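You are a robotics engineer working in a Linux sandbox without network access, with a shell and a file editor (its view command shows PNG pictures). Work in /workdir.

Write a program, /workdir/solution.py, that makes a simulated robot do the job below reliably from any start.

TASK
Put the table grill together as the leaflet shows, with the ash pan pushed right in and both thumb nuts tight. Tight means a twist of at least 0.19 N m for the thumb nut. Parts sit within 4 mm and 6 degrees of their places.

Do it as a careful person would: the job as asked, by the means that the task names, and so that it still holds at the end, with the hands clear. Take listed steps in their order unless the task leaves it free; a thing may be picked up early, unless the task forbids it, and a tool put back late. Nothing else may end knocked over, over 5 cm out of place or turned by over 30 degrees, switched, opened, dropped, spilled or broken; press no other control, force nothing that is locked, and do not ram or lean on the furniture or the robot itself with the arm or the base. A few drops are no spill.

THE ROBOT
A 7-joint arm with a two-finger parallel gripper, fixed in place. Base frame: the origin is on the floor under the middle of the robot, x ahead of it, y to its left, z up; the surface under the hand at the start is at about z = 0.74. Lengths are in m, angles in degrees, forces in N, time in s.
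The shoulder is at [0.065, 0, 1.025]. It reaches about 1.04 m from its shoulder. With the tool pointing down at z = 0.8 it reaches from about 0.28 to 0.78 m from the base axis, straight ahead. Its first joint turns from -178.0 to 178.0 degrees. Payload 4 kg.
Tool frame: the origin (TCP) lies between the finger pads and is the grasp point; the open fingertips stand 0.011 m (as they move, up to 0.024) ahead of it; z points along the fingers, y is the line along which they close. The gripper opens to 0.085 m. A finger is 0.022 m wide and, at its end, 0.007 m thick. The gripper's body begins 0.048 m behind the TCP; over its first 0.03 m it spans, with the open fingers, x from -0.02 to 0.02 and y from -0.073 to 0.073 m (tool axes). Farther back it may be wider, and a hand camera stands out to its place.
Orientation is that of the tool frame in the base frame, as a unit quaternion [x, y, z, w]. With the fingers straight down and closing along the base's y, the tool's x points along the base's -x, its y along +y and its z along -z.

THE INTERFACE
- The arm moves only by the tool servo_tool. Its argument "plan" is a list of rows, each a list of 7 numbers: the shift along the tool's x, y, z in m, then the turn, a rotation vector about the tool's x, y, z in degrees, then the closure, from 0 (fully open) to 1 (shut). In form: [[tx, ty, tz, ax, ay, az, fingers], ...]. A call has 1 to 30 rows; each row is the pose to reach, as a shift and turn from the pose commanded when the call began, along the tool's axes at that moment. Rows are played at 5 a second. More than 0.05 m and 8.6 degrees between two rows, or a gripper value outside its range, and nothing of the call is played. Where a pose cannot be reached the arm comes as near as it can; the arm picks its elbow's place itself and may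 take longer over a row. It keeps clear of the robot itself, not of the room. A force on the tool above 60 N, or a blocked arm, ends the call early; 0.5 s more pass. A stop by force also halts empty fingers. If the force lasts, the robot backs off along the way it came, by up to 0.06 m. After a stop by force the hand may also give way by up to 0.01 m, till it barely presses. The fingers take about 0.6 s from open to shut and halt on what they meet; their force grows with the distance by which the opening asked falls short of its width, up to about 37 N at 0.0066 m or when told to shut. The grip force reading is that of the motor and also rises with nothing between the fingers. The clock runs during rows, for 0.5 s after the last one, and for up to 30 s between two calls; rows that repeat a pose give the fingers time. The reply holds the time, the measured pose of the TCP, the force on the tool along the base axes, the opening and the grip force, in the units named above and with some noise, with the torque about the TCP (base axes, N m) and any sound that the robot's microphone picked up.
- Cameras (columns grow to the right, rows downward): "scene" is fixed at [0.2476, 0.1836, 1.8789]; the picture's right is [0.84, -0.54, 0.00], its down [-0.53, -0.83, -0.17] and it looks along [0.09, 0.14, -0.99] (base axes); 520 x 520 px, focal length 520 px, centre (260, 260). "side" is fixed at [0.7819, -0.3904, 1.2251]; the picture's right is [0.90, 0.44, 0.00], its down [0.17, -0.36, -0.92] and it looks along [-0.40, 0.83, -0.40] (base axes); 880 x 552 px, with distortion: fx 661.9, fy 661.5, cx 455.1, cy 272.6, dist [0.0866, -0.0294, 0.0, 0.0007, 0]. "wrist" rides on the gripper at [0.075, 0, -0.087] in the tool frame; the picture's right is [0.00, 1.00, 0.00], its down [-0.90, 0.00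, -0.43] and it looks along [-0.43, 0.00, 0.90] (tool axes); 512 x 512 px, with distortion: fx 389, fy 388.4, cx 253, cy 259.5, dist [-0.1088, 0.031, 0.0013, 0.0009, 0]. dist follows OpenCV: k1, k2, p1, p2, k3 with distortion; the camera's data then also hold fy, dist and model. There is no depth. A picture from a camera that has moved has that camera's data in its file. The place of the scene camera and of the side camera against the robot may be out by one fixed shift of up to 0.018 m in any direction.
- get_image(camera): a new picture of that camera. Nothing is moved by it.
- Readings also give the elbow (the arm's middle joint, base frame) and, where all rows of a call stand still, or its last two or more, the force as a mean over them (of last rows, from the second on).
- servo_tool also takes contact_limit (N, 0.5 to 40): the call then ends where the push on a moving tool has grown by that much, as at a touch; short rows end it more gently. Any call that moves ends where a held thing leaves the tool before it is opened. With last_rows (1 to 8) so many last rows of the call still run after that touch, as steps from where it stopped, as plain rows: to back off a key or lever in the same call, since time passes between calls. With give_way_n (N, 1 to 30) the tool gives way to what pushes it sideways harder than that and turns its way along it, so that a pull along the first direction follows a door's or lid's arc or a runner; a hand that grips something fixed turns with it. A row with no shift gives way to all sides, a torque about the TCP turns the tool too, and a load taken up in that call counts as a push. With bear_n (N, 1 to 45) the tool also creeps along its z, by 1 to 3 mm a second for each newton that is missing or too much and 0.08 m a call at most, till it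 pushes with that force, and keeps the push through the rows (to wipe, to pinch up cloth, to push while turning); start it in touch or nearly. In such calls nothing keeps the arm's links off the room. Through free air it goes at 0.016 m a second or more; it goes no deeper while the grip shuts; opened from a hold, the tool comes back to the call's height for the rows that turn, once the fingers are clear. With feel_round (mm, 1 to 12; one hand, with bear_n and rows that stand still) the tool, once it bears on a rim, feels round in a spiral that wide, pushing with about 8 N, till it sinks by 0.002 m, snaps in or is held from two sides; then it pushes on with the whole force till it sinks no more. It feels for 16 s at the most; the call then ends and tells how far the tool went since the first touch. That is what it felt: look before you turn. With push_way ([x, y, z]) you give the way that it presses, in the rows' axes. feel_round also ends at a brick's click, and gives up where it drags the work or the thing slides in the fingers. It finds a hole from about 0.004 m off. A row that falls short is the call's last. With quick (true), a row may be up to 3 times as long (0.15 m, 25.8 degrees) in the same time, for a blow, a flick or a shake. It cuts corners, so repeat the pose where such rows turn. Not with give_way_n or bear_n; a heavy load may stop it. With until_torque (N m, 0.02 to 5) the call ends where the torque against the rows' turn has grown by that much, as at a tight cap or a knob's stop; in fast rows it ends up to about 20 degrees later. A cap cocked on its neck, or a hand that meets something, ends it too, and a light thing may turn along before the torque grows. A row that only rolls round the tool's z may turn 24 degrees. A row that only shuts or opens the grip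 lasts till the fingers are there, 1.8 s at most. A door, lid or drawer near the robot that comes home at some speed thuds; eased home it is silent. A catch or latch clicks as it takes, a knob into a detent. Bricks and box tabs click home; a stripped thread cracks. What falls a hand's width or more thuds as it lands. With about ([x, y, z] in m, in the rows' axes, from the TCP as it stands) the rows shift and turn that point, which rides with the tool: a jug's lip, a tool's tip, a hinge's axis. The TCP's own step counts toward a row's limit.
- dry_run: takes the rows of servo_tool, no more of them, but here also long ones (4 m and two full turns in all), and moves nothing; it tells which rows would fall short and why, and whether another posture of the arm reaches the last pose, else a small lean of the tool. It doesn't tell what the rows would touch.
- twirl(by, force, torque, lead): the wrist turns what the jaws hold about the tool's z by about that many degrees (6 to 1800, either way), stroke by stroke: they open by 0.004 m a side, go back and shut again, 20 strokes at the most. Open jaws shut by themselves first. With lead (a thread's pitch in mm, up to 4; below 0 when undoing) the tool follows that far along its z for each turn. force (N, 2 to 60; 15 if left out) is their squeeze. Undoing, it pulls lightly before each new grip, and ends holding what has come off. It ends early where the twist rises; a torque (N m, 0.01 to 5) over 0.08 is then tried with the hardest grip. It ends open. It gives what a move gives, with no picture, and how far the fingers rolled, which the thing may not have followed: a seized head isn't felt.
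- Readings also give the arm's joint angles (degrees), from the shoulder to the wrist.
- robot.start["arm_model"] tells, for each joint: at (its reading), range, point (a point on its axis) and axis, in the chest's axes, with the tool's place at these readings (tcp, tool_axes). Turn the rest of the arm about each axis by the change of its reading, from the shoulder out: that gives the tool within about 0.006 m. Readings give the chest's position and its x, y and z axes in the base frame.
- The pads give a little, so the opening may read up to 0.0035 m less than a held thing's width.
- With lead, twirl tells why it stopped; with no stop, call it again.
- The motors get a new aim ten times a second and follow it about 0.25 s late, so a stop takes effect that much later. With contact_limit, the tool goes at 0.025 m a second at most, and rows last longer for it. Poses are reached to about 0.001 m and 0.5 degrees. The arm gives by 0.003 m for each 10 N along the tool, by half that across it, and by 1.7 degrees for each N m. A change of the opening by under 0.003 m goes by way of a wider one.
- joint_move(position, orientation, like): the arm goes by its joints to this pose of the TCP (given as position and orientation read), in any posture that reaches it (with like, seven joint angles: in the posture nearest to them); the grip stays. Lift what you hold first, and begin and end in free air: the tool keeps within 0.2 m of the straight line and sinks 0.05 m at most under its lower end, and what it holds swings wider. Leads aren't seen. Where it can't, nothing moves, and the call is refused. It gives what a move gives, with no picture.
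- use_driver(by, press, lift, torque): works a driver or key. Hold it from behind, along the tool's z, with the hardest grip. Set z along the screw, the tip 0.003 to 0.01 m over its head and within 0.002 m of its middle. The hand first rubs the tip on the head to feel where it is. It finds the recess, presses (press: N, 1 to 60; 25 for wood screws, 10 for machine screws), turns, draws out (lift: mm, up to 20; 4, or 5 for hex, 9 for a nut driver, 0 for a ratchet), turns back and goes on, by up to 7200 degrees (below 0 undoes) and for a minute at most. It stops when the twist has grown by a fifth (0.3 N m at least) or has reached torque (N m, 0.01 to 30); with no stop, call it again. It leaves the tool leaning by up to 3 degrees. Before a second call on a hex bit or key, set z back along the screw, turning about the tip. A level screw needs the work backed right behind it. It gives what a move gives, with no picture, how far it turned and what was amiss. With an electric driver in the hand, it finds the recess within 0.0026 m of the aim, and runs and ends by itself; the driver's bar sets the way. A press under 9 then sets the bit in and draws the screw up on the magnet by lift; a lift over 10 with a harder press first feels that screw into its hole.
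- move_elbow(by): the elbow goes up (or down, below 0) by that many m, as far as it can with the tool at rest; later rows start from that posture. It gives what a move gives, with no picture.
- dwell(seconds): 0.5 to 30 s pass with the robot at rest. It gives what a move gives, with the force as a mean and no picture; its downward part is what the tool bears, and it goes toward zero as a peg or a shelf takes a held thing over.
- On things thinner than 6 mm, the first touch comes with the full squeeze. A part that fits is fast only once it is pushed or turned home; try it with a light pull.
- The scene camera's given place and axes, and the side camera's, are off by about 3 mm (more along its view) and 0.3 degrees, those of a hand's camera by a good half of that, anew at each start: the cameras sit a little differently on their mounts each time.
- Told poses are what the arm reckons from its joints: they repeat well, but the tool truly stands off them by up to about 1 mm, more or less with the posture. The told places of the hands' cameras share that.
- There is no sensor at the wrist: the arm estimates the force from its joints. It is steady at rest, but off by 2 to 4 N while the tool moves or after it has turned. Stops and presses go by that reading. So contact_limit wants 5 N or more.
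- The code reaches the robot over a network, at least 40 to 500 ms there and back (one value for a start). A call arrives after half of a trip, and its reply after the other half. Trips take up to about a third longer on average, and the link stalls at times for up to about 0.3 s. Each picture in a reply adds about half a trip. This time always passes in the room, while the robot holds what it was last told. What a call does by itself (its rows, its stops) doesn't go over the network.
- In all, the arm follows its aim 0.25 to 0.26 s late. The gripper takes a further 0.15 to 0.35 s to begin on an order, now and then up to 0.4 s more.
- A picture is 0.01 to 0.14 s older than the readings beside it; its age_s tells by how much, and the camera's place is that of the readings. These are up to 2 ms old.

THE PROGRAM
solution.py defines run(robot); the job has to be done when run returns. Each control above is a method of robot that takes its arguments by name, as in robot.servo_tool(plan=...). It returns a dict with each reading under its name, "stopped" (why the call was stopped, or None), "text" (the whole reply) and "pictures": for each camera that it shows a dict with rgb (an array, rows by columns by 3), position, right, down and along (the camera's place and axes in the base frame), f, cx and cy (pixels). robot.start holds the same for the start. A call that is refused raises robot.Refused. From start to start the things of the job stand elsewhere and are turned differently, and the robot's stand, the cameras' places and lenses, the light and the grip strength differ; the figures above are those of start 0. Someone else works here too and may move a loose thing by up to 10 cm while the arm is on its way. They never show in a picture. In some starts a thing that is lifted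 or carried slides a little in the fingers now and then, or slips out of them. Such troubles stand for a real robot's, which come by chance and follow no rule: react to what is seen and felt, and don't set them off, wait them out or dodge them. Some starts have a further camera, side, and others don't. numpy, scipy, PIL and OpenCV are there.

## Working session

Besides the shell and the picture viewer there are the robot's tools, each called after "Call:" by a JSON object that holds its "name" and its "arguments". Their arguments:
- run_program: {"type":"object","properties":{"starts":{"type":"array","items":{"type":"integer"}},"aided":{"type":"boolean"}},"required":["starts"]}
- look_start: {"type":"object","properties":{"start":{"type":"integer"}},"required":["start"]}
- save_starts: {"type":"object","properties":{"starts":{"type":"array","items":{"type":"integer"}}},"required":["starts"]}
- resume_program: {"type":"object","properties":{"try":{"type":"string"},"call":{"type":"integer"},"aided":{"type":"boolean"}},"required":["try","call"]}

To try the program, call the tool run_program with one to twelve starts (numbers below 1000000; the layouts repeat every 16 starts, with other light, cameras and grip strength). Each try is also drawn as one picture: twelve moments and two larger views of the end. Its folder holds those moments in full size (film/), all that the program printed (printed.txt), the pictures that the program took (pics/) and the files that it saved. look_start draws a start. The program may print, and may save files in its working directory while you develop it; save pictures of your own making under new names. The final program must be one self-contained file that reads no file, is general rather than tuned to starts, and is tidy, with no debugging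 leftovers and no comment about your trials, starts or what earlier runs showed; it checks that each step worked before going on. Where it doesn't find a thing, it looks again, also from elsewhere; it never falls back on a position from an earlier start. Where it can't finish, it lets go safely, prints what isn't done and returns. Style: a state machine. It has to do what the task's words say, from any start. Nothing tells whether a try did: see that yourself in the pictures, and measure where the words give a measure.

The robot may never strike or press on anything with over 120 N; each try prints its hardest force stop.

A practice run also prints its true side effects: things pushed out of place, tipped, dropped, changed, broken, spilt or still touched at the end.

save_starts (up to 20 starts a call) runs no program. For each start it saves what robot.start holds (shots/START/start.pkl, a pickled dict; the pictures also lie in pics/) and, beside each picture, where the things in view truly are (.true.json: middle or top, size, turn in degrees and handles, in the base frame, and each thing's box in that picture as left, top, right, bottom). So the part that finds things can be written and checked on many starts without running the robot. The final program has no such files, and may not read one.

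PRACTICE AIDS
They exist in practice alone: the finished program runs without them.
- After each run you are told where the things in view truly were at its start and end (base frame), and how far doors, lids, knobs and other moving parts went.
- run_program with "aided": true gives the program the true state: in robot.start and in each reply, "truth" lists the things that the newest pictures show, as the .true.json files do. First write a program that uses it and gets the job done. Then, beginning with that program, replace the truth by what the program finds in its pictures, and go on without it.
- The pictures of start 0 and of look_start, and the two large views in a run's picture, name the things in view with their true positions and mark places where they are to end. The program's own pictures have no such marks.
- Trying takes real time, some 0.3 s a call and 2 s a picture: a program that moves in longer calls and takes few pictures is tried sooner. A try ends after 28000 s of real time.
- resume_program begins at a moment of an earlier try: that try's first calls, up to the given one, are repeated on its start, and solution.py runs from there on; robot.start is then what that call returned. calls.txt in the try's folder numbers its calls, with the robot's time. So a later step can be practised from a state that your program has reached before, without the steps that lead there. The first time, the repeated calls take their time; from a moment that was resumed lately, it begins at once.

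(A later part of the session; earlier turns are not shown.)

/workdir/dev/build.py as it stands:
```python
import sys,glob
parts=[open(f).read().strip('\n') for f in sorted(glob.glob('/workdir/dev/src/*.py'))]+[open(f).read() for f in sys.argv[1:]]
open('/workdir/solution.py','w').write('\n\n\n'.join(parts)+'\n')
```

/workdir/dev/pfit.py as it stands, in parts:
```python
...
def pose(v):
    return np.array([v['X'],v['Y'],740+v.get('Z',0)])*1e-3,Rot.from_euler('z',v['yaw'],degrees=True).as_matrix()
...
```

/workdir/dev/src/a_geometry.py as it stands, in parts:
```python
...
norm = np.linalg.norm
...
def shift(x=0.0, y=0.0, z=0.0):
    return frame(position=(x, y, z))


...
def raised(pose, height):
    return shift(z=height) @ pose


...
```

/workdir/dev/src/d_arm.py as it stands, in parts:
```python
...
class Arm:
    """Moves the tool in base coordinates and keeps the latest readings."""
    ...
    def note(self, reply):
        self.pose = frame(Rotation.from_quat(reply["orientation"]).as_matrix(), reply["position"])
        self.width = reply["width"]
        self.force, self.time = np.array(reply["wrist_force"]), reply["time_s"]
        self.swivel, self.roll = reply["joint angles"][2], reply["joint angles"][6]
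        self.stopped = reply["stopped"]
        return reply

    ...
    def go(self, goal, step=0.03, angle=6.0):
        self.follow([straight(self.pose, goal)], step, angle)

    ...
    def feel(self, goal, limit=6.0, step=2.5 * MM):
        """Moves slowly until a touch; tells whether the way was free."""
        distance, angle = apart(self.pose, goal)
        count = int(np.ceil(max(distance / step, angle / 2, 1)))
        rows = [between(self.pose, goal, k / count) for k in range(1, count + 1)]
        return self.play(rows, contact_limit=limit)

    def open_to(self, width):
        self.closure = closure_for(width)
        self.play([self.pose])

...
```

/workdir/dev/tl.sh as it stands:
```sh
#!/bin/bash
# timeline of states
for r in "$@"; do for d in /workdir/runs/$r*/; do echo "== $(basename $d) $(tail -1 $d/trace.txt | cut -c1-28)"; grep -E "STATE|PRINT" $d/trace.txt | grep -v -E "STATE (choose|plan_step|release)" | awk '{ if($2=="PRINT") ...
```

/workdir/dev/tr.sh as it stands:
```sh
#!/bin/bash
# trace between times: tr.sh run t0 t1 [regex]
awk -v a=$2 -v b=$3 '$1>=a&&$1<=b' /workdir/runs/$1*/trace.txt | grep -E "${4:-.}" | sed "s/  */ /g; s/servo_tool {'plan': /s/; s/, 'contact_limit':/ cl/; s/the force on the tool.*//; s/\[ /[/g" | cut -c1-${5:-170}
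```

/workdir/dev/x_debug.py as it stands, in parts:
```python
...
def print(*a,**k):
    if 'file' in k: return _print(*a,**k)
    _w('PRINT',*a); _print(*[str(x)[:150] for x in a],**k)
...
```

```bash
cd /workdir; ls; ls runs runs/009_start34 | head -60; dev/tl.sh 009; dev/tl.sh 008_start32 008_start37 | cut -c1-1500
```

```text
dev
pics
runs
shots
solution.py
start0
runs:
002_start0
003_start0
004_start0
005_start16
005_start17
005_start18
005_start20
006_start19
006_start21
006_start22
006_start23
006_start24
006_start25
006_start26
006_start27
006_start28
006_start29
006_start30
006_start31
007_start30
008_start32
008_start35
008_start37
008_start46
009_start33
009_start34
009_start40
009_start42

runs/009_start34:
calls.txt
dbg.pkl
film
film.png
pics
printed.txt
solution.py
trace.txt
== 009_start33  136.0 END real 215 cpu 63 e
[None] 0:survey 23:calibrate 56:take_stock 56:arrange [grate] 56:fetch 104:set_aside 
  !!104.8  set_aside: there is no room for the coal grate
104:recover 107:set_aside 
  !!107.9  set_aside: there is no room for the coal grate
107:recover 110:set_aside 
  !!110.8  set_aside: there is no room for the coal grate
110:recover 113:set_aside 
  !!113.5  set_aside: there is no room for the coal grate
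113:recover 116:set_aside 
  !!116.3  set_aside: there is no room for the coal grate
116:recover 119:set_aside 
  !!119.0  set_aside: there is no room for the coal grate
119:recover 122:set_aside 
  !!122.0  set_aside: there is no room for the coal grate
122:give_up 
  !!122.0  Not done: ash pan, fire brick, fire brick, coal grate, handle, handle, thumb nut, thumb nut, wind shield, cooking grid

== 009_start34 1236.9 END real 1724 cpu 157
[None] 0:survey 21:calibrate 55:take_stock 55:arrange [handle] 55:fetch 100:set_aside 114:arrange 114:slide_box [box] 148:arrange [pan] 148:fetch 168:line_up 177:slide_in 195:inspect [brick] 197:fetch 212:line_up 223:lower_in 232:inspect 233:fetch 251:set_aside 267:fetch 282:line_up 291:lower_in 300:inspect [grate] 301:fetch 322:line_up 329:lower_in 341:inspect [handle] 343:fetch 358:line_up 367:lower_in 374:inspect 381:retake 395:back_out 397:line_up 401:lower_in 407:inspect 414:retake 434:back_out 436:line_up 440:lower_in 447:inspect 455:retake 474:back_out 476:line_up 484:lower_in 491:inspect 492:fetch 508:line_up 526:lower_in 529:back_out 531:line_up 535:lower_in 538:back_out 539:line_up 543:lower_in 546:back_out 548:line_up 552:lower_in 554:back_out 555:line_up 559:lower_in 562:back_out 564:line_up 574:lower_in 577:back_out 578:set_aside 591:fetch 605:line_up 615:lower_in 622:inspect [nut] 623:fetch 641:line_up 648:start_nut 651:tighten 
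  !!695.5  tighten: row 3 steps farther than a row can; nothing moved
695:recover 698:seek [0] 720:take_stock 
  !!789.4  take_stock: not in sight: thumb nut
789:recover 796:seek_box 803:take_stock [nut] 825:fetch 845:set_aside 857:fetch 871:line_up 877:start_nut 880:tighten 
  !!901.6  tighten: row 3 steps farther than a row can; nothing moved
901:recover 904:seek [0] 929:take_stock 
  !!996.1  take_stock: not in sight: thumb nut
996:recover 1003:seek_box 1009:take_stock 
  !!1075.1  take_stock: not in sight: thumb nut
1075:recover 1080:seek_box 1086:take_stock 
  !!1153.5  take_stock: not in sight: thumb nut
1153:recover 1159:seek_box 1166:take_stock 
  !!1229.7  take_stock: not in sight: thumb nut
1229:give_up 
  !!1229.7  Not done: thumb nut, thumb nut, wind shield, cooking grid

== 009_start40  235.7 END real 315 cpu 84 e
[None] 0:survey 19:calibrate 51:take_stock 51:arrange [handle] 51:fetch 105:set_aside 123:arrange 123:slide_box 
  !!137.3  slide_box: the fingers met something
[box] 137:recover 139:seek_box 143:arrange 143:slide_box 179:arrange 
  !!179.7  arrange: there is no place for the fire box
179:recover 185:seek_box 193:arrange 
  !!193.7  arrange: there is no place for the fire box
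193:recover 199:seek_box 202:arrange 
  !!202.7  arrange: there is no place for the fire box
202:recover 208:seek_box 211:arrange 
  !!211.3  arrange: there is no place for the fire box
211:recover 217:seek_box 220:arrange 
  !!220.3  arrange: there is no place for the fire box
220:recover 225:seek_box 228:arrange 
  !!228.9  arrange: there is no place for the fire box
228:give_up 
  !!228.9  Not done: ash pan, fire brick, fire brick, coal grate, handle, handle, thumb nut, thumb nut, wind shield, cooking grid

== 009_start42  692.9 END real 907 cpu 86 e
[None] 0:survey 23:calibrate 54:take_stock 54:arrange [handle] 54:fetch 104:set_aside 126:arrange 126:slide_box [box] 153:arrange [pan] 153:fetch 174:line_up 182:slide_in 201:inspect [brick] 203:fetch 222:line_up 231:lower_in 240:inspect 242:fetch 259:line_up 272:lower_in 280:inspect [grate] 282:fetch 302:line_up 312:lower_in 323:inspect [handle] 325:fetch 346:line_up 361:lower_in 368:inspect 375:retake 
  !!392.3  retake: the arm does not reach its pose
392:recover 395:seek 403:fetch 
  !!417.8  fetch: the fingers met something
417:recover 419:seek 425:fetch 443:line_up 453:lower_in 455:back_out 456:line_up 459:lower_in 461:back_out 462:line_up 464:lower_in 465:back_out 466:line_up 470:lower_in 472:back_out 472:line_up 476:lower_in 478:back_out 479:line_up 483:lower_in 484:back_out 485:set_aside 502:fetch 516:line_up 529:lower_in 531:back_out 532:line_up 533:lower_in 535:back_out 536:line_up 538:lower_in 540:back_out 541:line_up 546:lower_in 547:back_out 548:line_up 551:lower_in 553:back_out 554:line_up 556:lower_in 558:back_out 559:set_aside 576:fetch 588:line_up 601:lower_in 603:back_out 604:line_up 608:lower_in 609:back_out 610:line_up 614:lower_in 616:back_out 617:line_up 620:lower_in 622:back_out 623:line_up 627:lower_in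 628:back_out 629:line_up 634:lower_in 635:back_out 636:set_aside 654:fetch 666:line_up 679:lower_in 681:back_out 682:line_up 685:lower_in 687:back_out 688:give_up 
  !!688.5  Not done: handle, handle, thumb nut, thumb nut, wind shield, cooking grid

== 008_start32  941.8 END real 1307 cpu 61 
[None] 0:survey 27:calibrate 58:take_stock 58:cover 58:arrange [pan] 58:fetch 91:cover 
  !!99.2  fetch: the fingers did not close on the part
99:recover 102:seek 108:cover 108:arrange 108:fetch 115:cover 127:line_up 140:slide_in 153:inspect 
  !!164.8  inspect ash pan 0.668660992803872 115 [-0.24 -0.89 -2.28 -0.74 -0.68 0.16]
[brick] 164:fetch 171:cover 181:line_up 191:lower_in 199:inspect 
  !!203.0  inspect fire brick 0.8766947159660973 114 [ 0.42 -0.32 -0.11 -0.13 -0.52 0.36]
203:fetch 210:cover 221:line_up 231:lower_in 239:inspect 
  !!242.5  inspect fire brick 0.8325493640869266 118 [ 0.07 0.21 -0.1 -0.23 0.47 -0.01]
[grate] 242:fetch 248:cover 261:line_up 270:lower_in 281:inspect 
  !!285.7  inspect coal grate 0.7213994058543063 519 [ 0.47 -0.53 -0.38 0.6 0.34 0.23]
[handle] 285:fetch 291:cover 301:line_up 310:lower_in 317:inspect 
  !!321.2  inspect handle 0.5443194573922461 178 [ 0.9 0.59 -0.01 -0.92 1.07 -0.93]
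321:fetch 331:cover 340:line_up 349:lower_in 356:inspect 
  !!359.7  inspect handle 0.7400541271894662 159 [ 0.31 -0. 0.36 -0.09 0.41 0.06]
[nut] 359:fetch 367:cover 377:line_up 385:screw_on 
  !!388.6  nut short 0.005846487211589313
582:inspect 
  !!586.0  inspect thumb nut 0.8738201418985907 103 [ 0.08 -0.42 0.1 -0.12 0.07 0.03]
586:fetch 591:cover 591:fetch 594:cover 594:fetch 597:cover 597:fetch 600:cover 609:line_up 618:screw_on 
  !!621.7  nut short 0.007051074365991505
825:inspect 
  !!829.5  inspect thumb nut 0.7323933041712073 106 [ 0.04 0.04 0.4 -0.62 0.05 -0.06]
[shield] 829:fetch 836:cover 849:line_up 864:lower_in 867:back_out 869:line_up 873:lower_in 876:back_out 878:line_up 878:lower_in 882:back_out 884:line_up 885:lower_in 893:inspect 
  !!896.8  inspect wind shield 0.7680892474423328 190 [-1.47 -0.05 -1.38 -0.15 -0.19 0.53]
[grid] 896:fetch 904:cover 917:line_up 928:lower_in 935:inspect 
  !!939.1  inspect cooking grid 0.7283237113697415 593 [-0.17 -0.45 0.23 0.54 -0.14 0.47]
939:finish 
  !!941.8  The grill is put together.

== 008_start37 1437.6 END real 2064 cpu 95 
[None] 0:survey 21:calibrate 53:take_stock 53:cover 108:cover 108:arrange 108:slide_box [box] 146:arrange 146:slide_box 183:arrange 183:slide_box 211:arrange 211:slide_box 248:arrange [pan] 248:fetch 258:cover 271:line_up 279:slide_in 281:back_out 282:line_up 286:slide_in 288:back_out 290:line_up 292:slide_in 294:back_out 295:line_up 298:slide_in 300:back_out 302:line_up 306:slide_in 308:back_out 309:line_up 311:slide_in 325:inspect 
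  !!335.9  inspect ash pan 0.5446862992163185 250 [-1.32 2.71 -1.45 2.53 -0.71 0.15]
[brick] 335:fetch 343:cover 343:fetch 351:cover 360:line_up 375:lower_in 383:inspect 
  !!387.2  inspect fire brick 0.6591764499596072 119 [ 0.42 0.43 1.01 -0.21 -0.12 0.35]
387:fetch 393:cover 406:line_up 418:lower_in 427:inspect 
  !!432.0  inspect fire brick 0.8343379038621374 144 [-0.31 0.23 0.84 -0.13 1.6 0.57]
[grate] 432:fetch 439:cover 449:line_up 460:lower_in 469:back_out 471:line_up 475:lower_in 488:inspect 
  !!494.1  inspect coal grate 0.7066959486435801 535 [-0.07 0.62 -0.07 -0.36 0.3 -0.44]
[handle] 494:fetch 500:cover 513:line_up 526:lower_in 529:back_out 531:line_up 533:lower_in 536:back_out 538:line_up 542:lower_in 546:back_out 548:line_up 551:lower_in 553:back_out 554:line_up 556:lower_in 558:back_out 559:line_up 563:lower_in 566:back_out 568:set_aside 586:fetch 589:cover 598:line_up 611:lower_in 613:back_out 615:line_up 619:lower_in 621:back_out 623:line_up 626:lower_in 630:back_out 632:line_up 633:lower_in 636:back_out 637:line_up 641:lower_in 643:back_out 644:line_up 647:lower_in 651:back_out 653:set_aside 670:fetch 672:cover 682:line_up 694:lower_in 696:back_out 698:line_up 701:lower_in 703:back_out 704:line_up 708:lower_in 712:back_out 714:line_up 717:lower_in 719:back_out 721:line_up 725:lower_in 727:back_out 728:line_up 732:lower_in 733:back_out 735:set_aside 755:fetch 762:cover 774:line_up 783:lower_in 790:inspect 
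  !!795.0  inspect handle 0.6998851402736551 169 [ 0.97 -1.5 1.27 -0.27 0.11 -0.26]
795:fetch 801:cover 811:line_up 826:lower_in 833:inspect 
  !!836.9  inspect handle 0.5405594553414302 152 [ 2.48 2.35 -0.47 0.21 1.3 -0.39]
[nut] 836:fetch 843:cover 852:line_up 861:screw_on 
  !!864.3  nut short 0.008334637759397023
1061:inspect 
  !!1065.5  inspect thumb nut 0.759524796586456 103 [-0.62 -0.88 0.26 0.38 0.26 -0.01]
1065:fetch 1074:cover 1074:fetch 1078:cover 1089:set_aside 1102:fetch 1107:cover 1116:line_up 1129:screw_on 
  !!1132.6  nut short 0.007218897751883557
1321:inspect 
  !!1336.9  inspect thumb nut 0.7671977589659817 105 [-3.31 1. -0.62 -0.14 -0.61 -0.03]
[shield] 1336:fetch 1344:cover 1354:line_up 1371:lower_in 1380:inspect 
  !!1386.0  inspect wind shield 0.6712386296684861 207 [-1.21 1.23 0.19 0.77 0.7 0.06]
[grid] 1386:fetch 1394:cover 1408:line_up 1423:lower_in 1430:inspect 
  !!1434.7  inspect cooking grid 0.6794197792836729 654 [ 0.93 -1.86 0.75 -1.36 0.27 0.15]
1434:finish 
  !!1437.6  The grill is put together.
```

View /workdir/start0/pics/000_side.png

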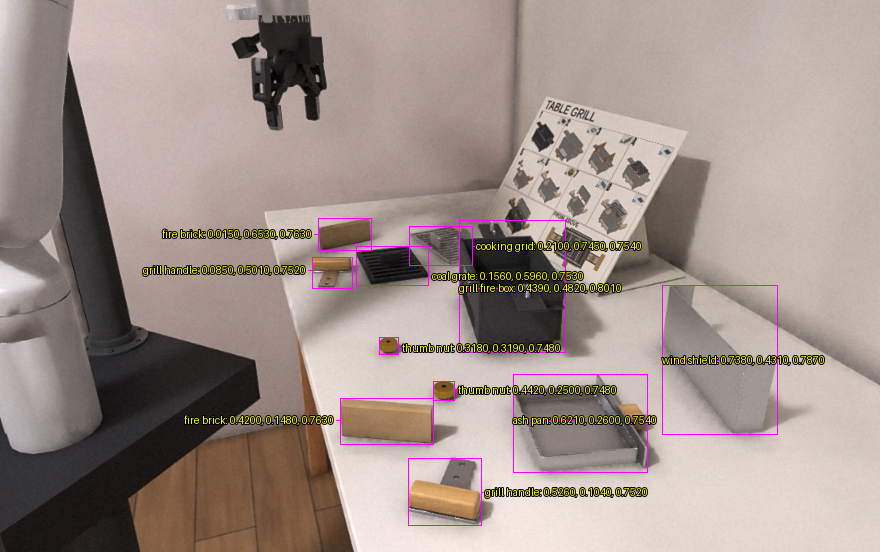

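```bash
cd /workdir/dev; ./tr.sh 009_start34 358 410 "#|view|STATE" 200; echo; ./tr.sh 008_start32 301 322 "#|view|STATE" 200
```

```text
 358.2 #159 s6} p [198.9 407. 799.5] F [0.9 -1.2 -3.9] w70.1 q [19 109 37 -115] | 
 358.2 view 39 TRUE grill handle [0.215, 0.379, 0.79] 120.0 1 [0.777, 0.802] mine [205.6 384.4 789.6]
 358.2 STATE line_up handle place 0 grip (0, 70)
 363.6 #161 s21} p [415.4 584.7 892.7] F [0.1 -0.3 0.3] w70.1 q [28 34 88 -149] | 
 363.6 view 40 TRUE grill handle [0.41, 0.553, 0.883] 81.0 0 [0.871, 0.895] mine [415.1 554.5 883. ]
 365.1 #163 s2} p [414. 584.4 893.9] F [0.4 -0.7 -1.4] w70.1 q [29 34 87 -150] | 
 366.2 #164 s2} p [414.8 584.5 892.8] F [0.7 -0.2 -1.6] w70.1 q [29 36 86 -149] | 
 367.4 #165 s2} p [414.6 584.6 893.1] F [0.3 -0.8 -0.7] w70.1 q [28 34 87 -149] | 
 367.4 STATE lower_in handle place 0 grip (0, 70)
 370.7 #166 s13 cl 6.0} p [415. 584.8 867.4] F [0.5 0.8 -0.7] w70.1 q [28 37 83 -149] | 
 370.7 view 41 TRUE grill handle [0.41, 0.553, 0.857] 81.0 0 [0.845, 0.87] mine [414.6 554.6 858.3]
 370.7 STATE release handle place 0 grip (0, 70)
 372.4 #168 s1} p [415.2 584.8 867.8] F [1.3 0.8 -0.3] w77.1 q [28 37 83 -149] | 
 374.3 #169 s6} p [415. 583.6 927.9] F [1.1 0.6 -2.4] w77.1 q [28 29 92 -151] | 
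 374.3 STATE inspect handle place 0 grip (0, 70)
 375.6 #170 s1} p [415.1 583.6 927.8] F [1. 0. -2.4] w85.1 q [28 29 92 -151] | 
 375.6 view 42 TRUE grill handle [0.41, 0.554, 0.859] 81.0 6 [0.843, 0.875] mine [414.2 554.3 857. ]
 381.0 #172 s20} p [424.1 544.6 995.5] F [0.4 0.9 -3.5] w85.1 q [16 41 86 -51] | 
 381.0 view 43 TRUE grill handle [0.41, 0.554, 0.859] 81.0 6 [0.843, 0.875] mine [414.2 554.3 857. ]
 381.0 STATE retake handle place 0 grip (0, 70)
 382.8 #174 s1} p [424.1 544.5 995. ] F [0.5 1. -2.8] w77.1 q [16 41 86 -51] | 
 387.5 #175 s20} p [401.1 564.3 925.9] F [0. 0.3 -2.1] w77.1 q [29 20 104 -154] | 
 388.6 #176 s2} p [401.5 567.7 916.4] F [1.5 1.2 -2.9] w77.1 q [29 21 102 -153] | 
 392.5 #177 s14 cl 7.0} p [414.9 586.3 865.1] F [-0.3 -0.8 1. ] w77.1 q [28 5 106 -157] | 
 393.8 #178 s2} p [415.3 586.3 865.9] F [-0.4 -0.1 1.7] w77.1 q [28 3 107 -158] | 
 395.6 #179 s1} p [415.2 586.4 866.1] F [-0.5 -0.6 1.3] w70.1 q [28 3 107 -158] | 
 395.6 STATE back_out handle place 0 grip (0, 70)
 397.4 #180 s6 cl 20.0} p [414.5 585. 893.7] F [-1.5 -0.1 -2.3] w70.1 q [28 34 88 -150] | 
 397.4 STATE line_up handle place 0 grip (0, 70)
 397.4 view 44 TRUE grill handle [0.41, 0.554, 0.884] 82.0 1 [0.871, 0.896] mine [414.6 555.1 883.7]
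 399.0 #182 s2} p [414.7 584.4 893.7] F [-1.6 0.3 -1.2] w70.1 q [28 34 88 -150] | 
 400.1 #183 s2} p [413.5 583.3 893.1] F [-0.1 0.7 -1.3] w70.1 q [28 34 87 -150] | 
 401.1 #184 s2} p [415. 583.9 892.6] F [-0.6 0.3 -0.9] w70.1 q [28 33 88 -150] | 
 401.1 STATE lower_in handle place 0 grip (0, 70)
 404.4 #185 s13 cl 6.0} p [413.8 584.1 868.3] F [0.2 -0.6 -0.4] w70.1 q [28 37 84 -150] | 
 404.4 view 45 TRUE grill handle [0.409, 0.553, 0.858] 81.0 1 [0.845, 0.871] mine [413.7 554.7 859.3]
 404.4 STATE release handle place 0 grip (0, 70)
 406.0 #187 s1} p [414.3 584. 868.9] F [0.7 -0.8 -0.7] w77.1 q [28 37 84 -150] | 
 407.9 #188 s6} p [415. 583.3 928.6] F [-0.3 0.6 -0.3] w77.1 q [28 28 93 -152] | 
 407.9 STATE inspect handle place 0 grip (0, 70)
 409.2 #189 s1} p [413.6 583.2 928.8] F [0. 0.5 -0.2] w85.1 q [28 28 93 -152] | 
 409.2 view 46 TRUE grill handle [0.409, 0.555, 0.86] 80.0 7 [0.843, 0.877] mine [414.2 554.3 857.1]

 301.2 #139 s6} p [530.8 73.5 799.5] F [0.4 -0.8 -2.1] w69.9 q [5 99 41 97] | 
 301.2 view 30 TRUE grill handle [0.525, 0.104, 0.789] -79.0 0 [0.777, 0.801] mine [530.8 103. 789.6]
 301.2 STATE line_up handle place 0 grip (0, 70)
 306.5 #141 s21} p [530.3 332.5 893.7] F [1.7 0.9 -1. ] w69.9 q [-2 70 66 87] | 
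 306.5 view 31 TRUE grill handle [0.513, 0.359, 0.883] -56.0 0 [0.871, 0.895] mine [520.7 352.9 882.8]
 308.0 #143 s2} p [532.5 331.5 894.4] F [0.5 1.4 -2.1] w69.9 q [-2 70 67 87] | 
 309.0 #144 s2} p [531. 332.8 894.4] F [3. 0.8 -2.7] w69.9 q [-2 70 67 86] | 
 310.1 #145 s2} p [531.4 331.8 895.2] F [2.2 1.7 -3.2] w69.9 q [-2 70 66 87] | 
 310.1 STATE lower_in handle place 0 grip (0, 70)
 313.8 #146 s15 cl 6.0} p [531.4 331.7 867.7] F [-1.5 -2.7 3.5] w69.9 q [-1 72 63 88] | 
 313.8 STATE release handle place 0 grip (0, 70)
 315.7 #147 s1} p [531.3 331.9 867.6] F [-1.3 -1.2 1.2] w77.2 q [-1 72 63 88] | 
 317.6 #148 s6} p [531.1 332.6 926.1] F [-1.4 -1.4 -1. ] w77.2 q [-1 67 71 88] | 
 317.6 STATE inspect handle place 0 grip (0, 70)
 318.8 #149 s1} p [531. 332.5 926. ] F [-1.3 -1.5 -1.1] w85.3 q [-1 67 71 88] | 
 321.2 #150 s8} p [501.2 374.8 1004.6] F [-1.2 -2.3 0. ] w85.3 q [-3 58 83 85] | 
 321.2 view 32 TRUE grill handle [0.516, 0.356, 0.862] -56.0 13 [0.841, 0.883] mine [521.7 352.8 856.9]
 321.2 STATE choose handle place 0 grip (0, 70)
 321.2 STATE plan_step handle place 0 grip (0, 70)
 321.2 STATE fetch handle place 1 grip (0, 70)
```

```bash
cd /workdir/dev; for r in 007_start30 008_start32 008_start37 008_start46 009_start34 009_start42 005_start16 005_start17 005_start18 005_start20; do echo == $r; grep -A14 "STATE release handle" ../runs/$r/trace.txt | grep -E "view" | sed 's/  */ /g' | cut -c1-110 | head -8; done
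```

```text
== 007_start30
== 008_start32
 321.2 view 32 TRUE grill handle [0.516, 0.356, 0.862] -56.0 13 [0.841, 0.883] mine [521.7 352.8 856.9]
 359.7 view 36 TRUE grill handle [0.356, 0.602, 0.857] 123.0 0 [0.845, 0.869] mine [346. 606.9 856.9]
== 008_start37
 795.0 view 82 TRUE grill handle [0.634, 0.214, 0.857] 18.0 0 [0.845, 0.869] mine [635.9 224.9 857.2]
 836.9 view 87 TRUE grill handle [0.356, 0.124, 0.86] -162.0 7 [0.843, 0.877] mine [355.7 114.9 857. ]
== 008_start46
 366.0 view 31 TRUE grill handle [0.457, 0.457, 0.857] 49.0 0 [0.845, 0.869] mine [465.3 463. 857.2]
 409.8 view 35 TRUE grill handle [0.266, 0.236, 0.862] -130.0 12 [0.841, 0.883] mine [259.6 230.4 857. ]
== 009_start34
 375.6 view 42 TRUE grill handle [0.41, 0.554, 0.859] 81.0 6 [0.843, 0.875] mine [414.2 554.3 857. ]
 381.0 view 43 TRUE grill handle [0.41, 0.554, 0.859] 81.0 6 [0.843, 0.875] mine [414.2 554.3 857. ]
 409.2 view 46 TRUE grill handle [0.409, 0.555, 0.86] 80.0 7 [0.843, 0.877] mine [414.2 554.3 857.1]
 414.6 view 47 TRUE grill handle [0.409, 0.555, 0.86] 80.0 7 [0.843, 0.877] mine [414.2 554.3 857.1]
 449.0 view 50 TRUE grill handle [0.409, 0.555, 0.86] 80.0 7 [0.842, 0.877] mine [414.3 554.4 857.1]
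 492.7 view 55 TRUE grill handle [0.41, 0.555, 0.862] 81.0 12 [0.841, 0.883] mine [414.3 554.2 857. ]
 623.5 view 72 TRUE grill handle [0.363, 0.265, 0.862] -99.0 12 [0.841, 0.882] mine [357.7 265. 857.1]
== 009_start42
 370.1 view 39 TRUE grill handle [0.62, 0.351, 0.861] 12.0 11 [0.841, 0.882] mine [621. 357.2 857.1]
 375.4 view 40 TRUE grill handle [0.62, 0.351, 0.861] 12.0 11 [0.841, 0.882] mine [621. 357.2 857.1]
== 005_start16
== 005_start17
== 005_start18
== 005_start20
grep: ../runs/005_start17/trace.txt: No such file or directory
grep: ../runs/005_start18/trace.txt: No such file or directory
grep: ../runs/005_start20/trace.txt: No such file or directory
```

```bash
cd /workdir/dev; grep -n "" ../runs/009_start34/calls.txt | sed -n '160,172p' | cut -c1-150
cat > x_exp.py <<'EOF'
np.set_printoptions(precision=1,suppress=True,linewidth=200)
def run(robot):
    arm=Arm(robot); arm.closure=1.0
    def tr(tag,name='handle'):
        T=robot.get_image(camera='wrist')['truth']
        L=[t for t in T if name in str(t.get('name',t))]
        t=min(L,key=lambda t:norm(np.array(t.get('centre',t.get('middle')))-arm.pose[:3,3]))
        print(tag,arm.pose[:3,3]*1e3,'F',arm.force,'w%.1f'%(arm.width*1e3),' '.join(str(v) for k,v in t.items() if k not in('size','box','handles'))[12:110])
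    P0=arm.pose.copy(); tr('start')
    arm.feel(raised(P0,-0.027),6.0,0.002); tr('down')
    arm.open_to(0.077); tr('open')
    arm.note(robot.dwell(seconds=2)); tr('wait')
    arm.go(raised(P0,0.03)); tr('up')
    arm.open_to(0)
    Q=P0@shift(0.027,0,0)
    arm.go(raised(Q,0.01)); tr('above')
    arm.feel(raised(Q,-0.03),6.0,0.002); tr('pressed')
    arm.go(raised(arm.pose,0.004),0.001); tr('lift4')
    arm.go(raised(arm.pose,0.02),0.004); tr('lift24')
    arm.note(robot.dwell(seconds=5)); tr('wait')
EOF
python3 build.py x_exp.py
```

```text
160:160 358.4 s get_image
161:161 363.6 s servo_tool
162:162 363.8 s get_image
163:163 365.1 s servo_tool
164:164 366.2 s servo_tool
165:165 367.4 s servo_tool
166:166 370.7 s servo_tool
167:167 370.9 s get_image
168:168 372.4 s servo_tool
169:169 374.3 s servo_tool
170:170 375.6 s servo_tool
171:171 375.7 s get_image
172:172 381.0 s servo_tool
```

Call:
{"name": "resume_program", "arguments": {"try": "009_start34", "call": 165, "aided": true}}

```text
start 34: the program ran to its end; ended at 397 s after 20 calls; force stops 0; side effects: none; picture: runs/010_start34/film.png
truly, at the start (base frame, m): grill fire box middle [0.407, 0.536, 0.801], turned 132.0 degrees; ash pan middle [0.539, 0.303, 0.754], turned 45.0 degrees; coal grate middle [0.128, 0.643, 0.753], turned -45.0 degrees; cooking grid middle [0.159, 0.828, 0.754], turned 124.0 degrees; wind shield middle [0.717, 0.073, 0.787], turned 126.0 degrees; fire brick middle [-0.026, 0.788, 0.763], turned -149.0 degrees; grill handle middle [0.083, 0.516, 0.752], turned 118.0 degrees; fire brick middle [0.455, 0.116, 0.763], turned 177.0 degrees; grill handle middle [0.34, 0.373, 0.752], turned 73.0 degrees; thumb nut middle [0.275, 0.514, 0.748],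 turned 126.0 degrees; thumb nut middle [0.423, 0.261, 0.748], turned -80.0 degrees
truly, at the end (base frame, m): grill fire box middle [0.382, 0.411, 0.801], turned 81.0 degrees; ash pan middle [0.404, 0.407, 0.776], turned 81.0 degrees; coal grate middle [0.386, 0.411, 0.803], turned -99.0 degrees; cooking grid middle [0.159, 0.828, 0.754], turned 124.0 degrees; wind shield middle [0.717, 0.073, 0.787], turned 126.0 degrees; fire brick middle [0.373, 0.324, 0.813], turned 81.0 degrees; grill handle middle [0.083, 0.516, 0.752], turned 118.0 degrees; fire brick middle [0.4, 0.496, 0.813], turned 81.0 degrees; grill handle middle [0.41, 0.555, 0.861], turned 81.0 degrees; thumb nut middle [0.275, 0.514, 0.748], turned 126.0 degrees; thumb nut middle [0.423, 0.261, 0.748], turned -80.0 degrees; table grill leaflet middle [0.445, 0.822, 0.873], turned -48.0 degrees
start [414.6 584.6 893.1] F [ 0.3 -0.8 -0.7] w70.1  [0.41, 0.553, 0.883] 81.0 0 [0.871, 0.895]
down [414.9 584.  866.8] F [1.1 0.6 1.2] w70.1  [0.41, 0.552, 0.857] 81.0 0 [0.845, 0.869]
open [414.9 583.9 865.5] F [ 1.   1.  -0.3] w77.1  [0.41, 0.555, 0.862] 81.0 13 [0.841, 0.884]
wait [415.  584.  865.8] F [ 0.9  0.6 -0.7] w77.1  [0.41, 0.555, 0.862] 81.0 13 [0.841, 0.884]
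up [415.1 584.9 923. ] F [ 0.9  0.8 -2.7] w77.1  [0.41, 0.555, 0.862] 81.0 13 [0.841, 0.884]
above [409.4 557.8 903.1] F [ 0.8  1.6 -2.4] w0.0  [0.41, 0.555, 0.862] 81.0 13 [0.841, 0.884]
pressed [410.8 558.3 872.9] F [-0.6 -0.9  2.4] w0.0  [0.41, 0.552, 0.857] 81.0 0 [0.845, 0.869]
lift4 [411.1 558.4 876.6] F [-0.6 -1.6 -0.7] w0.0  [0.41, 0.554, 0.86] 81.0 7 [0.842, 0.877]
lift24 [410.7 558.2 896.6] F [-0.1 -1.6 -1.2] w0.0  [0.41, 0.555, 0.861] 81.0 10 [0.841, 0.881]
wait [410.7 558.1 896.4] F [-0.3 -1.4 -1. ] w0.0  [0.41, 0.555, 0.861] 81.0 10 [0.841, 0.881]
```

```bash
cd /workdir/dev; cat > x_exp.py <<'EOF'
np.set_printoptions(precision=1,suppress=True,linewidth=200)
def run(robot):
    arm=Arm(robot); arm.closure=1.0
    def tr(tag,name='handle'):
        T=robot.get_image(camera='wrist')['truth']
        L=[t for t in T if name in str(t.get('name',t))]
        t=min(L,key=lambda t:norm(np.array(t.get('centre',t.get('middle')))-arm.pose[:3,3]))
        print(tag,arm.pose[:3,3]*1e3,'F',arm.force,'w%.1f'%(arm.width*1e3),' '.join(str(v) for k,v in t.items() if k not in('size','box','handles'))[12:110])
    P0=arm.pose.copy()
    arm.feel(raised(P0,-0.0275),6.0,0.002); tr('down')
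    S=arm.pose.copy()
    for out in (0.0015,0.003,0.002,0.0):
        arm.feel(S@shift(-out,0,0),6.0,0.001); tr('out %g'%out)
        arm.open_to(0.077); arm.note(robot.dwell(seconds=1)); tr('open')
        arm.go(S); arm.open_to(0)
EOF
python3 build.py x_exp.py
```

```text
(no output)
```

Call:
{"name": "resume_program", "arguments": {"try": "009_start34", "call": 165, "aided": true}}

```text
start 34: the program ran to its end; ended at 403 s after 30 calls; force stops 0; side effects: grill handle1 is still touched; picture: runs/011_start34/film.png
truly, at the start (base frame, m): grill fire box middle [0.407, 0.536, 0.801], turned 132.0 degrees; ash pan middle [0.539, 0.303, 0.754], turned 45.0 degrees; coal grate middle [0.128, 0.643, 0.753], turned -45.0 degrees; cooking grid middle [0.159, 0.828, 0.754], turned 124.0 degrees; wind shield middle [0.717, 0.073, 0.787], turned 126.0 degrees; fire brick middle [-0.026, 0.788, 0.763], turned -149.0 degrees; grill handle middle [0.083, 0.516, 0.752], turned 118.0 degrees; fire brick middle [0.455, 0.116, 0.763], turned 177.0 degrees; grill handle middle [0.34, 0.373, 0.752], turned 73.0 degrees; thumb nut middle [0.275, 0.514, 0.748], turned 126.0 degrees; thumb nut middle [0.423, 0.261, 0.748], turned -80.0 degrees
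truly, at the end (base frame, m): grill fire box middle [0.382, 0.411, 0.801], turned 81.0 degrees; ash pan middle [0.404, 0.407, 0.776], turned 81.0 degrees; coal grate middle [0.386, 0.411, 0.803], turned -99.0 degrees; cooking grid middle [0.159, 0.828, 0.754], turned 124.0 degrees; wind shield middle [0.717, 0.073, 0.787], turned 126.0 degrees; fire brick middle [0.373, 0.324, 0.813], turned 81.0 degrees; grill handle middle [0.083, 0.516, 0.752], turned 118.0 degrees; fire brick middle [0.4, 0.496, 0.813], turned 81.0 degrees; grill handle middle [0.41, 0.555, 0.862], turned 80.0 degrees; thumb nut middle [0.275, 0.514, 0.748], turned 126.0 degrees; thumb nut middle [0.423, 0.261, 0.748], turned -80.0 degrees; table grill leaflet middle [0.445, 0.822, 0.873], turned -48.0 degrees
down [414.9 584.5 866.9] F [0.7 1.3 1.5] w70.1  [0.41, 0.553, 0.857] 81.0 0 [0.845, 0.869]
out 0.0015 [414.9 584.6 866.8] F [ 0.  -1.2  2.9] w70.1  [0.41, 0.553, 0.857] 81.0 0 [0.845, 0.869]
open [414.9 584.6 866.8] F [ 0.2 -0.4 -0.1] w77.1  [0.41, 0.555, 0.86] 81.0 7 [0.842, 0.877]
out 0.003 [415.5 586.  865.8] F [-1.4 -2.3 -1.1] w70.1  [0.41, 0.555, 0.86] 81.0 7 [0.842, 0.878]
open [415.5 587.2 866.8] F [-0.2  0.5 -0.6] w77.1  [0.41, 0.555, 0.86] 81.0 8 [0.842, 0.878]
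out 0.002 [415.5 585.  868.5] F [-1.1 -2.6  5.3] w70.1  [0.41, 0.555, 0.86] 81.0 8 [0.842, 0.878]
open [415.5 584.9 868.5] F [ 0.7  0.3 -0.5] w77.1  [0.41, 0.555, 0.86] 81.0 8 [0.842, 0.878]
out 0 [414.3 584.9 865.8] F [ 1.   1.2 -2.4] w70.1  [0.41, 0.554, 0.862] 81.0 8 [0.844, 0.88]
open [414.5 584.8 865.9] F [ 0.9  0.9 -0.6] w77.1  [0.41, 0.555, 0.862] 81.0 13 [0.841, 0.883]
```

```bash
cd /workdir/dev; ./tr.sh 008_start32 377 590 "#|view|STATE" 330; echo;  ./tr.sh 008_start32 618 830 "#" 330 | cut -c1-130; echo;  ./tr.sh 008_start37 861 1065 "#" 330 | cut -c1-130;  ./tr.sh 008_start37 1129 1325 "#" 330 | cut -c1-130; ./tr.sh 008_start46 430 900 "#.*twirl|PRINT" 330 | cut -c1-230
```

```text
 377.3 #179 s6} p [316.2 320.2 808.9] F [-2. -2.1 -2.6] w25.9 q [0 112 35 -7] | 
 377.3 view 38 TRUE thumb nut [0.317, 0.32, 0.785] -144.0 1 [0.777, 0.793] mine [316.2 320.2 785.9]
 377.3 STATE line_up thumb nut place 0 grip (0, 26)
 381.4 #181 s15} p [506.6 366.6 907.6] F [-1.2 -0.6 -0.6] w25.9 q [3 70 68 -5] | 
 381.4 view 39 TRUE thumb nut [0.508, 0.367, 0.884] -156.0 1 [0.876, 0.892] mine [506.2 367.1 884.1]
 382.9 #183 s2} p [506.8 370.1 909.8] F [-0.4 -0.9 -1.4] w25.9 q [3 69 68 -5] | 
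 383.9 #184 s2} p [506.4 368.6 908.1] F [-1. -0.2 -1.3] w25.9 q [2 70 67 -5] | 
 385.0 #185 s2} p [506.6 368.8 909.5] F [-0.6 -0.2 -1.1] w25.9 q [2 70 67 -5] | 
 385.0 STATE screw_on thumb nut place 0 grip (0, 26)
 388.6 #186 s16 cl 5.0} p [506.3 368.9 886.7] F [-2.3 1.4 1.4] w25.9 q [2 71 65 -5] | stopped in row 15: 
 388.6 view 40 TRUE thumb nut [0.508, 0.369, 0.863] -156.0 0 [0.855, 0.871] mine [506. 367.1 884. ]
 438.8 #188 twirl {'by': 720, 'force': 15, 'torque': 0.28, 'lead': 1.0} p [506.4 369.4 885.8] F [0.4 -0.4 -1.5] w40.0 q [38 72 69 -168] | fingers rolled: 720.0 strokes: 5
 438.8 view 41 TRUE thumb nut [0.508, 0.369, 0.861] -161.0 0 [0.853, 0.869] mine [506. 367.1 884. ]
 497.7 #190 twirl {'by': 720, 'force': 15, 'torque': 0.28, 'lead': 1.0} p [506.5 369.5 884.8] F [-1. 0.1 -0.9] w38.9 q [37 72 69 -168] | fingers rolled: 720.0 strokes: 5
 497.7 view 42 TRUE thumb nut [0.508, 0.369, 0.859] -162.0 0 [0.851, 0.867] mine [506. 367.1 884. ]
 557.0 #192 twirl {'by': 720, 'force': 15, 'torque': 0.28, 'lead': 1.0} p [506.1 368.9 883.6] F [0.5 -1.5 -1.2] w38.9 q [36 72 69 -168] | fingers rolled: 720.0 strokes: 5
 557.0 view 43 TRUE thumb nut [0.508, 0.369, 0.857] -162.0 0 [0.849, 0.865] mine [506. 367.1 884. ]
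 578.4 #194 twirl {'by': 720, 'force': 15, 'torque': 0.28, 'lead': 1.0} p [505.7 369.2 883.7] F [0.1 -0.4 0.1] w38.9 q [-4 70 66 -26] | the twist at the wrist rose to the torque asked for fingers rolled: 11.0 strokes: 2 stopped: the twist at the wrist rose to the torque asked for
 578.4 view 44 TRUE thumb nut [0.508, 0.369, 0.857] 180.0 0 [0.849, 0.865] mine [506. 367.1 884. ]
 578.4 STATE release thumb nut place 0 grip (0, 26)
 580.4 #196 s1} p [505.7 369.2 883.6] F [0.4 -0.1 0.5] w32.7 q [-4 70 66 -26] | 
 582.2 #197 s6} p [506.4 369.9 943.7] F [0.9 -0.3 -1.3] w32.7 q [-4 64 75 -26] | 
 582.2 STATE inspect thumb nut place 0 grip (0, 26)
 583.9 #198 s1} p [506.4 369.8 943.5] F [0.9 -0.3 -1. ] w85.3 q [-4 64 75 -26] | 
 586.0 #199 s7} p [524.9 374.6 1009.2] F [-1.8 -0.7 0.7] w85.3 q [-4 51 87 -25] | 
 586.0 view 45 TRUE thumb nut [0.508, 0.369, 0.857] 180.0 0 [0.849, 0.865] mine [506. 369.4 857.2]
 586.0 STATE choose thumb nut place 0 grip (0, 26)
 586.0 STATE plan_step thumb nut place 0 grip (0, 26)
 586.0 STATE fetch thumb nut place 1 grip (0, 26)
 588.1 #201 s1} p [524.8 374.5 1009.6] F [-1.3 -0.1 1. ] w42.4 q [-4 51 87 -25] | 

 618.3 #222 s2} p [361.9 588.4 907.2] F [0.6 -0.9 -0.8] w26.5 q [-15 43 81 -4] | 
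 621.7 #223 s15 cl 5.0} p [361.9 588.7 886.5] F [-1.2 0. 1.6] w26.5 q [-14 45 78 -5] | stopped in row 14: 
 681.1 #225 twirl {'by': 720, 'force': 15, 'torque': 0.28, 'lead': 1.0} p [362.2 589.8 884.8] F [-0.3 0.8 0.3] w40.5 q [-12 46 76 
 742.1 #227 twirl {'by': 720, 'force': 15, 'torque': 0.28, 'lead': 1.0} p [362.4 589.6 883.7] F [-1.9 -0.3 -0.3] w40.0 q [-12 45 7
 810.3 #229 twirl {'by': 720, 'force': 15, 'torque': 0.28, 'lead': 1.0} p [362.3 589.5 882.3] F [-2.1 -0.1 -0.5] w38.9 q [-11 46 7
 822.2 #231 twirl {'by': 720, 'force': 15, 'torque': 0.28, 'lead': 1.0} p [362.1 589.3 882.3] F [-1.4 1.4 -0.8] w38.9 q [-9 46 76 
 823.7 #233 s1} p [362.1 589.3 882.3] F [-1.4 1.2 -0.7] w32.7 q [-9 46 76 -11] | 
 825.6 #234 s6} p [363. 587.6 941.8] F [-0.4 -1.7 -0.7] w32.7 q [-9 40 85 -10] | 
 827.2 #235 s1} p [363. 587.6 941.7] F [-0.8 -1.7 -0.8] w85.3 q [-9 40 85 -10] | 
 829.5 #236 s8} p [364.3 589.9 1010.7] F [-0.9 -0.8 -0.1] w85.3 q [-9 42 83 -10] | 

 861.2 #433 s2} p [621. 209.5 906.1] F [-2. -0.6 0.1] w26.4 q [-1 65 68 -2] | 
 864.3 #434 s15 cl 5.0} p [621.8 209.6 886.1] F [-1.1 0.9 -0.1] w26.4 q [-1 67 66 -2] | stopped in row 12: 
 914.5 #436 twirl {'by': 720, 'force': 15, 'torque': 0.28, 'lead': 1.0} p [620.4 210. 885.5] F [-1.3 0.6 3.1] w39.9 q [39 68 71 -1
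 974.4 #438 twirl {'by': 720, 'force': 15, 'torque': 0.28, 'lead': 1.0} p [620. 209.6 884.8] F [-0.2 -1.8 2. ] w39.3 q [38 67 71 -
1033.7 #440 twirl {'by': 720, 'force': 15, 'torque': 0.28, 'lead': 1.0} p [621.4 210.3 883.5] F [0.7 -0.7 1.6] w39.3 q [38 67 72 -
1057.9 #442 twirl {'by': 720, 'force': 15, 'torque': 0.28, 'lead': 1.0} p [621.3 210. 883.3] F [0.8 1.7 -0.3] w39.3 q [11 66 67 -6
1059.7 #444 s1} p [621.3 210. 883.3] F [0.4 1.8 -0.4] w33.3 q [11 66 67 -60] | 
1061.7 #445 s6} p [620.7 210.5 943.4] F [-0.4 -0.8 -0.9] w33.3 q [11 60 76 -61] | 
1063.2 #446 s1} p [620.7 210.5 943.3] F [-0.2 -0.5 -1.5] w85.2 q [11 60 76 -61] | 
1129.4 #484 s2} p [371.4 128.1 905.9] F [0.1 1.3 -1.2] w26.4 q [0 119 46 -4] | 
1132.6 #485 s15 cl 5.0} p [371.3 128.3 885.6] F [-1.2 -0.3 1.8] w26.4 q [0 121 41 -4] | stopped in row 12: 
1184.3 #487 twirl {'by': 720, 'force': 15, 'torque': 0.28, 'lead': 1.0} p [369.2 127.9 884.7] F [0. 1.2 3.9] w39.9 q [67 123 49 -1
1244.0 #489 twirl {'by': 720, 'force': 15, 'torque': 0.28, 'lead': 1.0} p [370.4 128.4 883.8] F [-1.1 -2.1 2.6] w39.3 q [67 123 49
1304.4 #491 twirl {'by': 720, 'force': 15, 'torque': 0.28, 'lead': 1.0} p [369.2 128. 882.8] F [-1.4 -1.6 4.1] w39.3 q [68 124 49 
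1317.6 #493 twirl {'by': 720, 'force': 15, 'torque': 0.28, 'lead': 1.0} p [369.2 128.2 882.8] F [-2.5 -2.2 5.9] w39.3 q [76 124 54
1319.2 #495 s1} p [369.2 128.2 882.8] F [-1.9 -2.3 6.5] w33.3 q [76 124 54 -170] | 
1321.2 #496 s6} p [367.2 128.1 942.5] F [-1.1 -2.8 3.5] w33.3 q [97 118 71 -166] | 
1323.0 #497 s1} p [367.3 128. 942.4] F [-0.7 -3. 3.2] w85.2 q [97 118 71 -166] | 
1324.3 #498 move_elbow {'by': 0.2} p [367.2 128.2 942.9] F [-1.8 -1.2 5. ] w85.2 q [89 118 64 -175] | out of reach, approached as 
 444.0 PRINT nut short 0.0070382333103560235
 494.5 #178 twirl {'by': 720, 'force': 15, 'torque': 0.28, 'lead': 1.0} p [448.9 446.7 884.9] F [-2. -4.5 -2. ] w39.8 q [35 68 70 -163] | fingers rolled: 720.0 strokes: 5
 554.9 #180 twirl {'by': 720, 'force': 15, 'torque': 0.28, 'lead': 1.0} p [448.5 446.4 883.6] F [-1.4 -3.5 -3.4] w38.6 q [33 68 70 -164] | fingers rolled: 720.0 strokes: 5
 615.0 #182 twirl {'by': 720, 'force': 15, 'torque': 0.28, 'lead': 1.0} p [448.9 446.2 881.6] F [-1.6 -1.4 -2.1] w38.6 q [32 68 70 -164] | fingers rolled: 720.0 strokes: 5
 637.6 #184 twirl {'by': 720, 'force': 15, 'torque': 0.28, 'lead': 1.0} p [448.8 446.4 882. ] F [-2.4 -0.8 0.2] w38.6 q [-5 67 66 -29] | the twist at the wrist rose to the torque asked for fingers rolled: 21.0 strokes: 2 stopped: 
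 647.0 PRINT inspect thumb nut 0.7014860750715178 103 [0.67 -0.06 0.33 0.38 0.54 -0.03]
 676.9 PRINT nut short 0.012535298467006184
 729.2 #205 twirl {'by': 720, 'force': 15, 'torque': 0.28, 'lead': 1.0} p [274.1 245.5 895. ] F [0.7 -2.3 -4.7] w0.0 q [123 124 109 -129] | the grip shut on nothing fingers rolled: 357.0 strokes: 5 stopped: the grip shut on nothin
 750.4 PRINT inspect thumb nut 0.7917532488804505 106 [0.86 -0.85 1.68 0.39 -0.05 0.12]
 804.2 PRINT inspect wind shield 0.7408976989797736 207 [0.18 0.11 0.8 0.15 0.01 0.07]
 869.9 PRINT inspect cooking grid 0.6434704353101945 656 [0.71 -0.42 0.66 -0.03 0.08 -0.1 ]
 873.6 PRINT The grill is put together.
```

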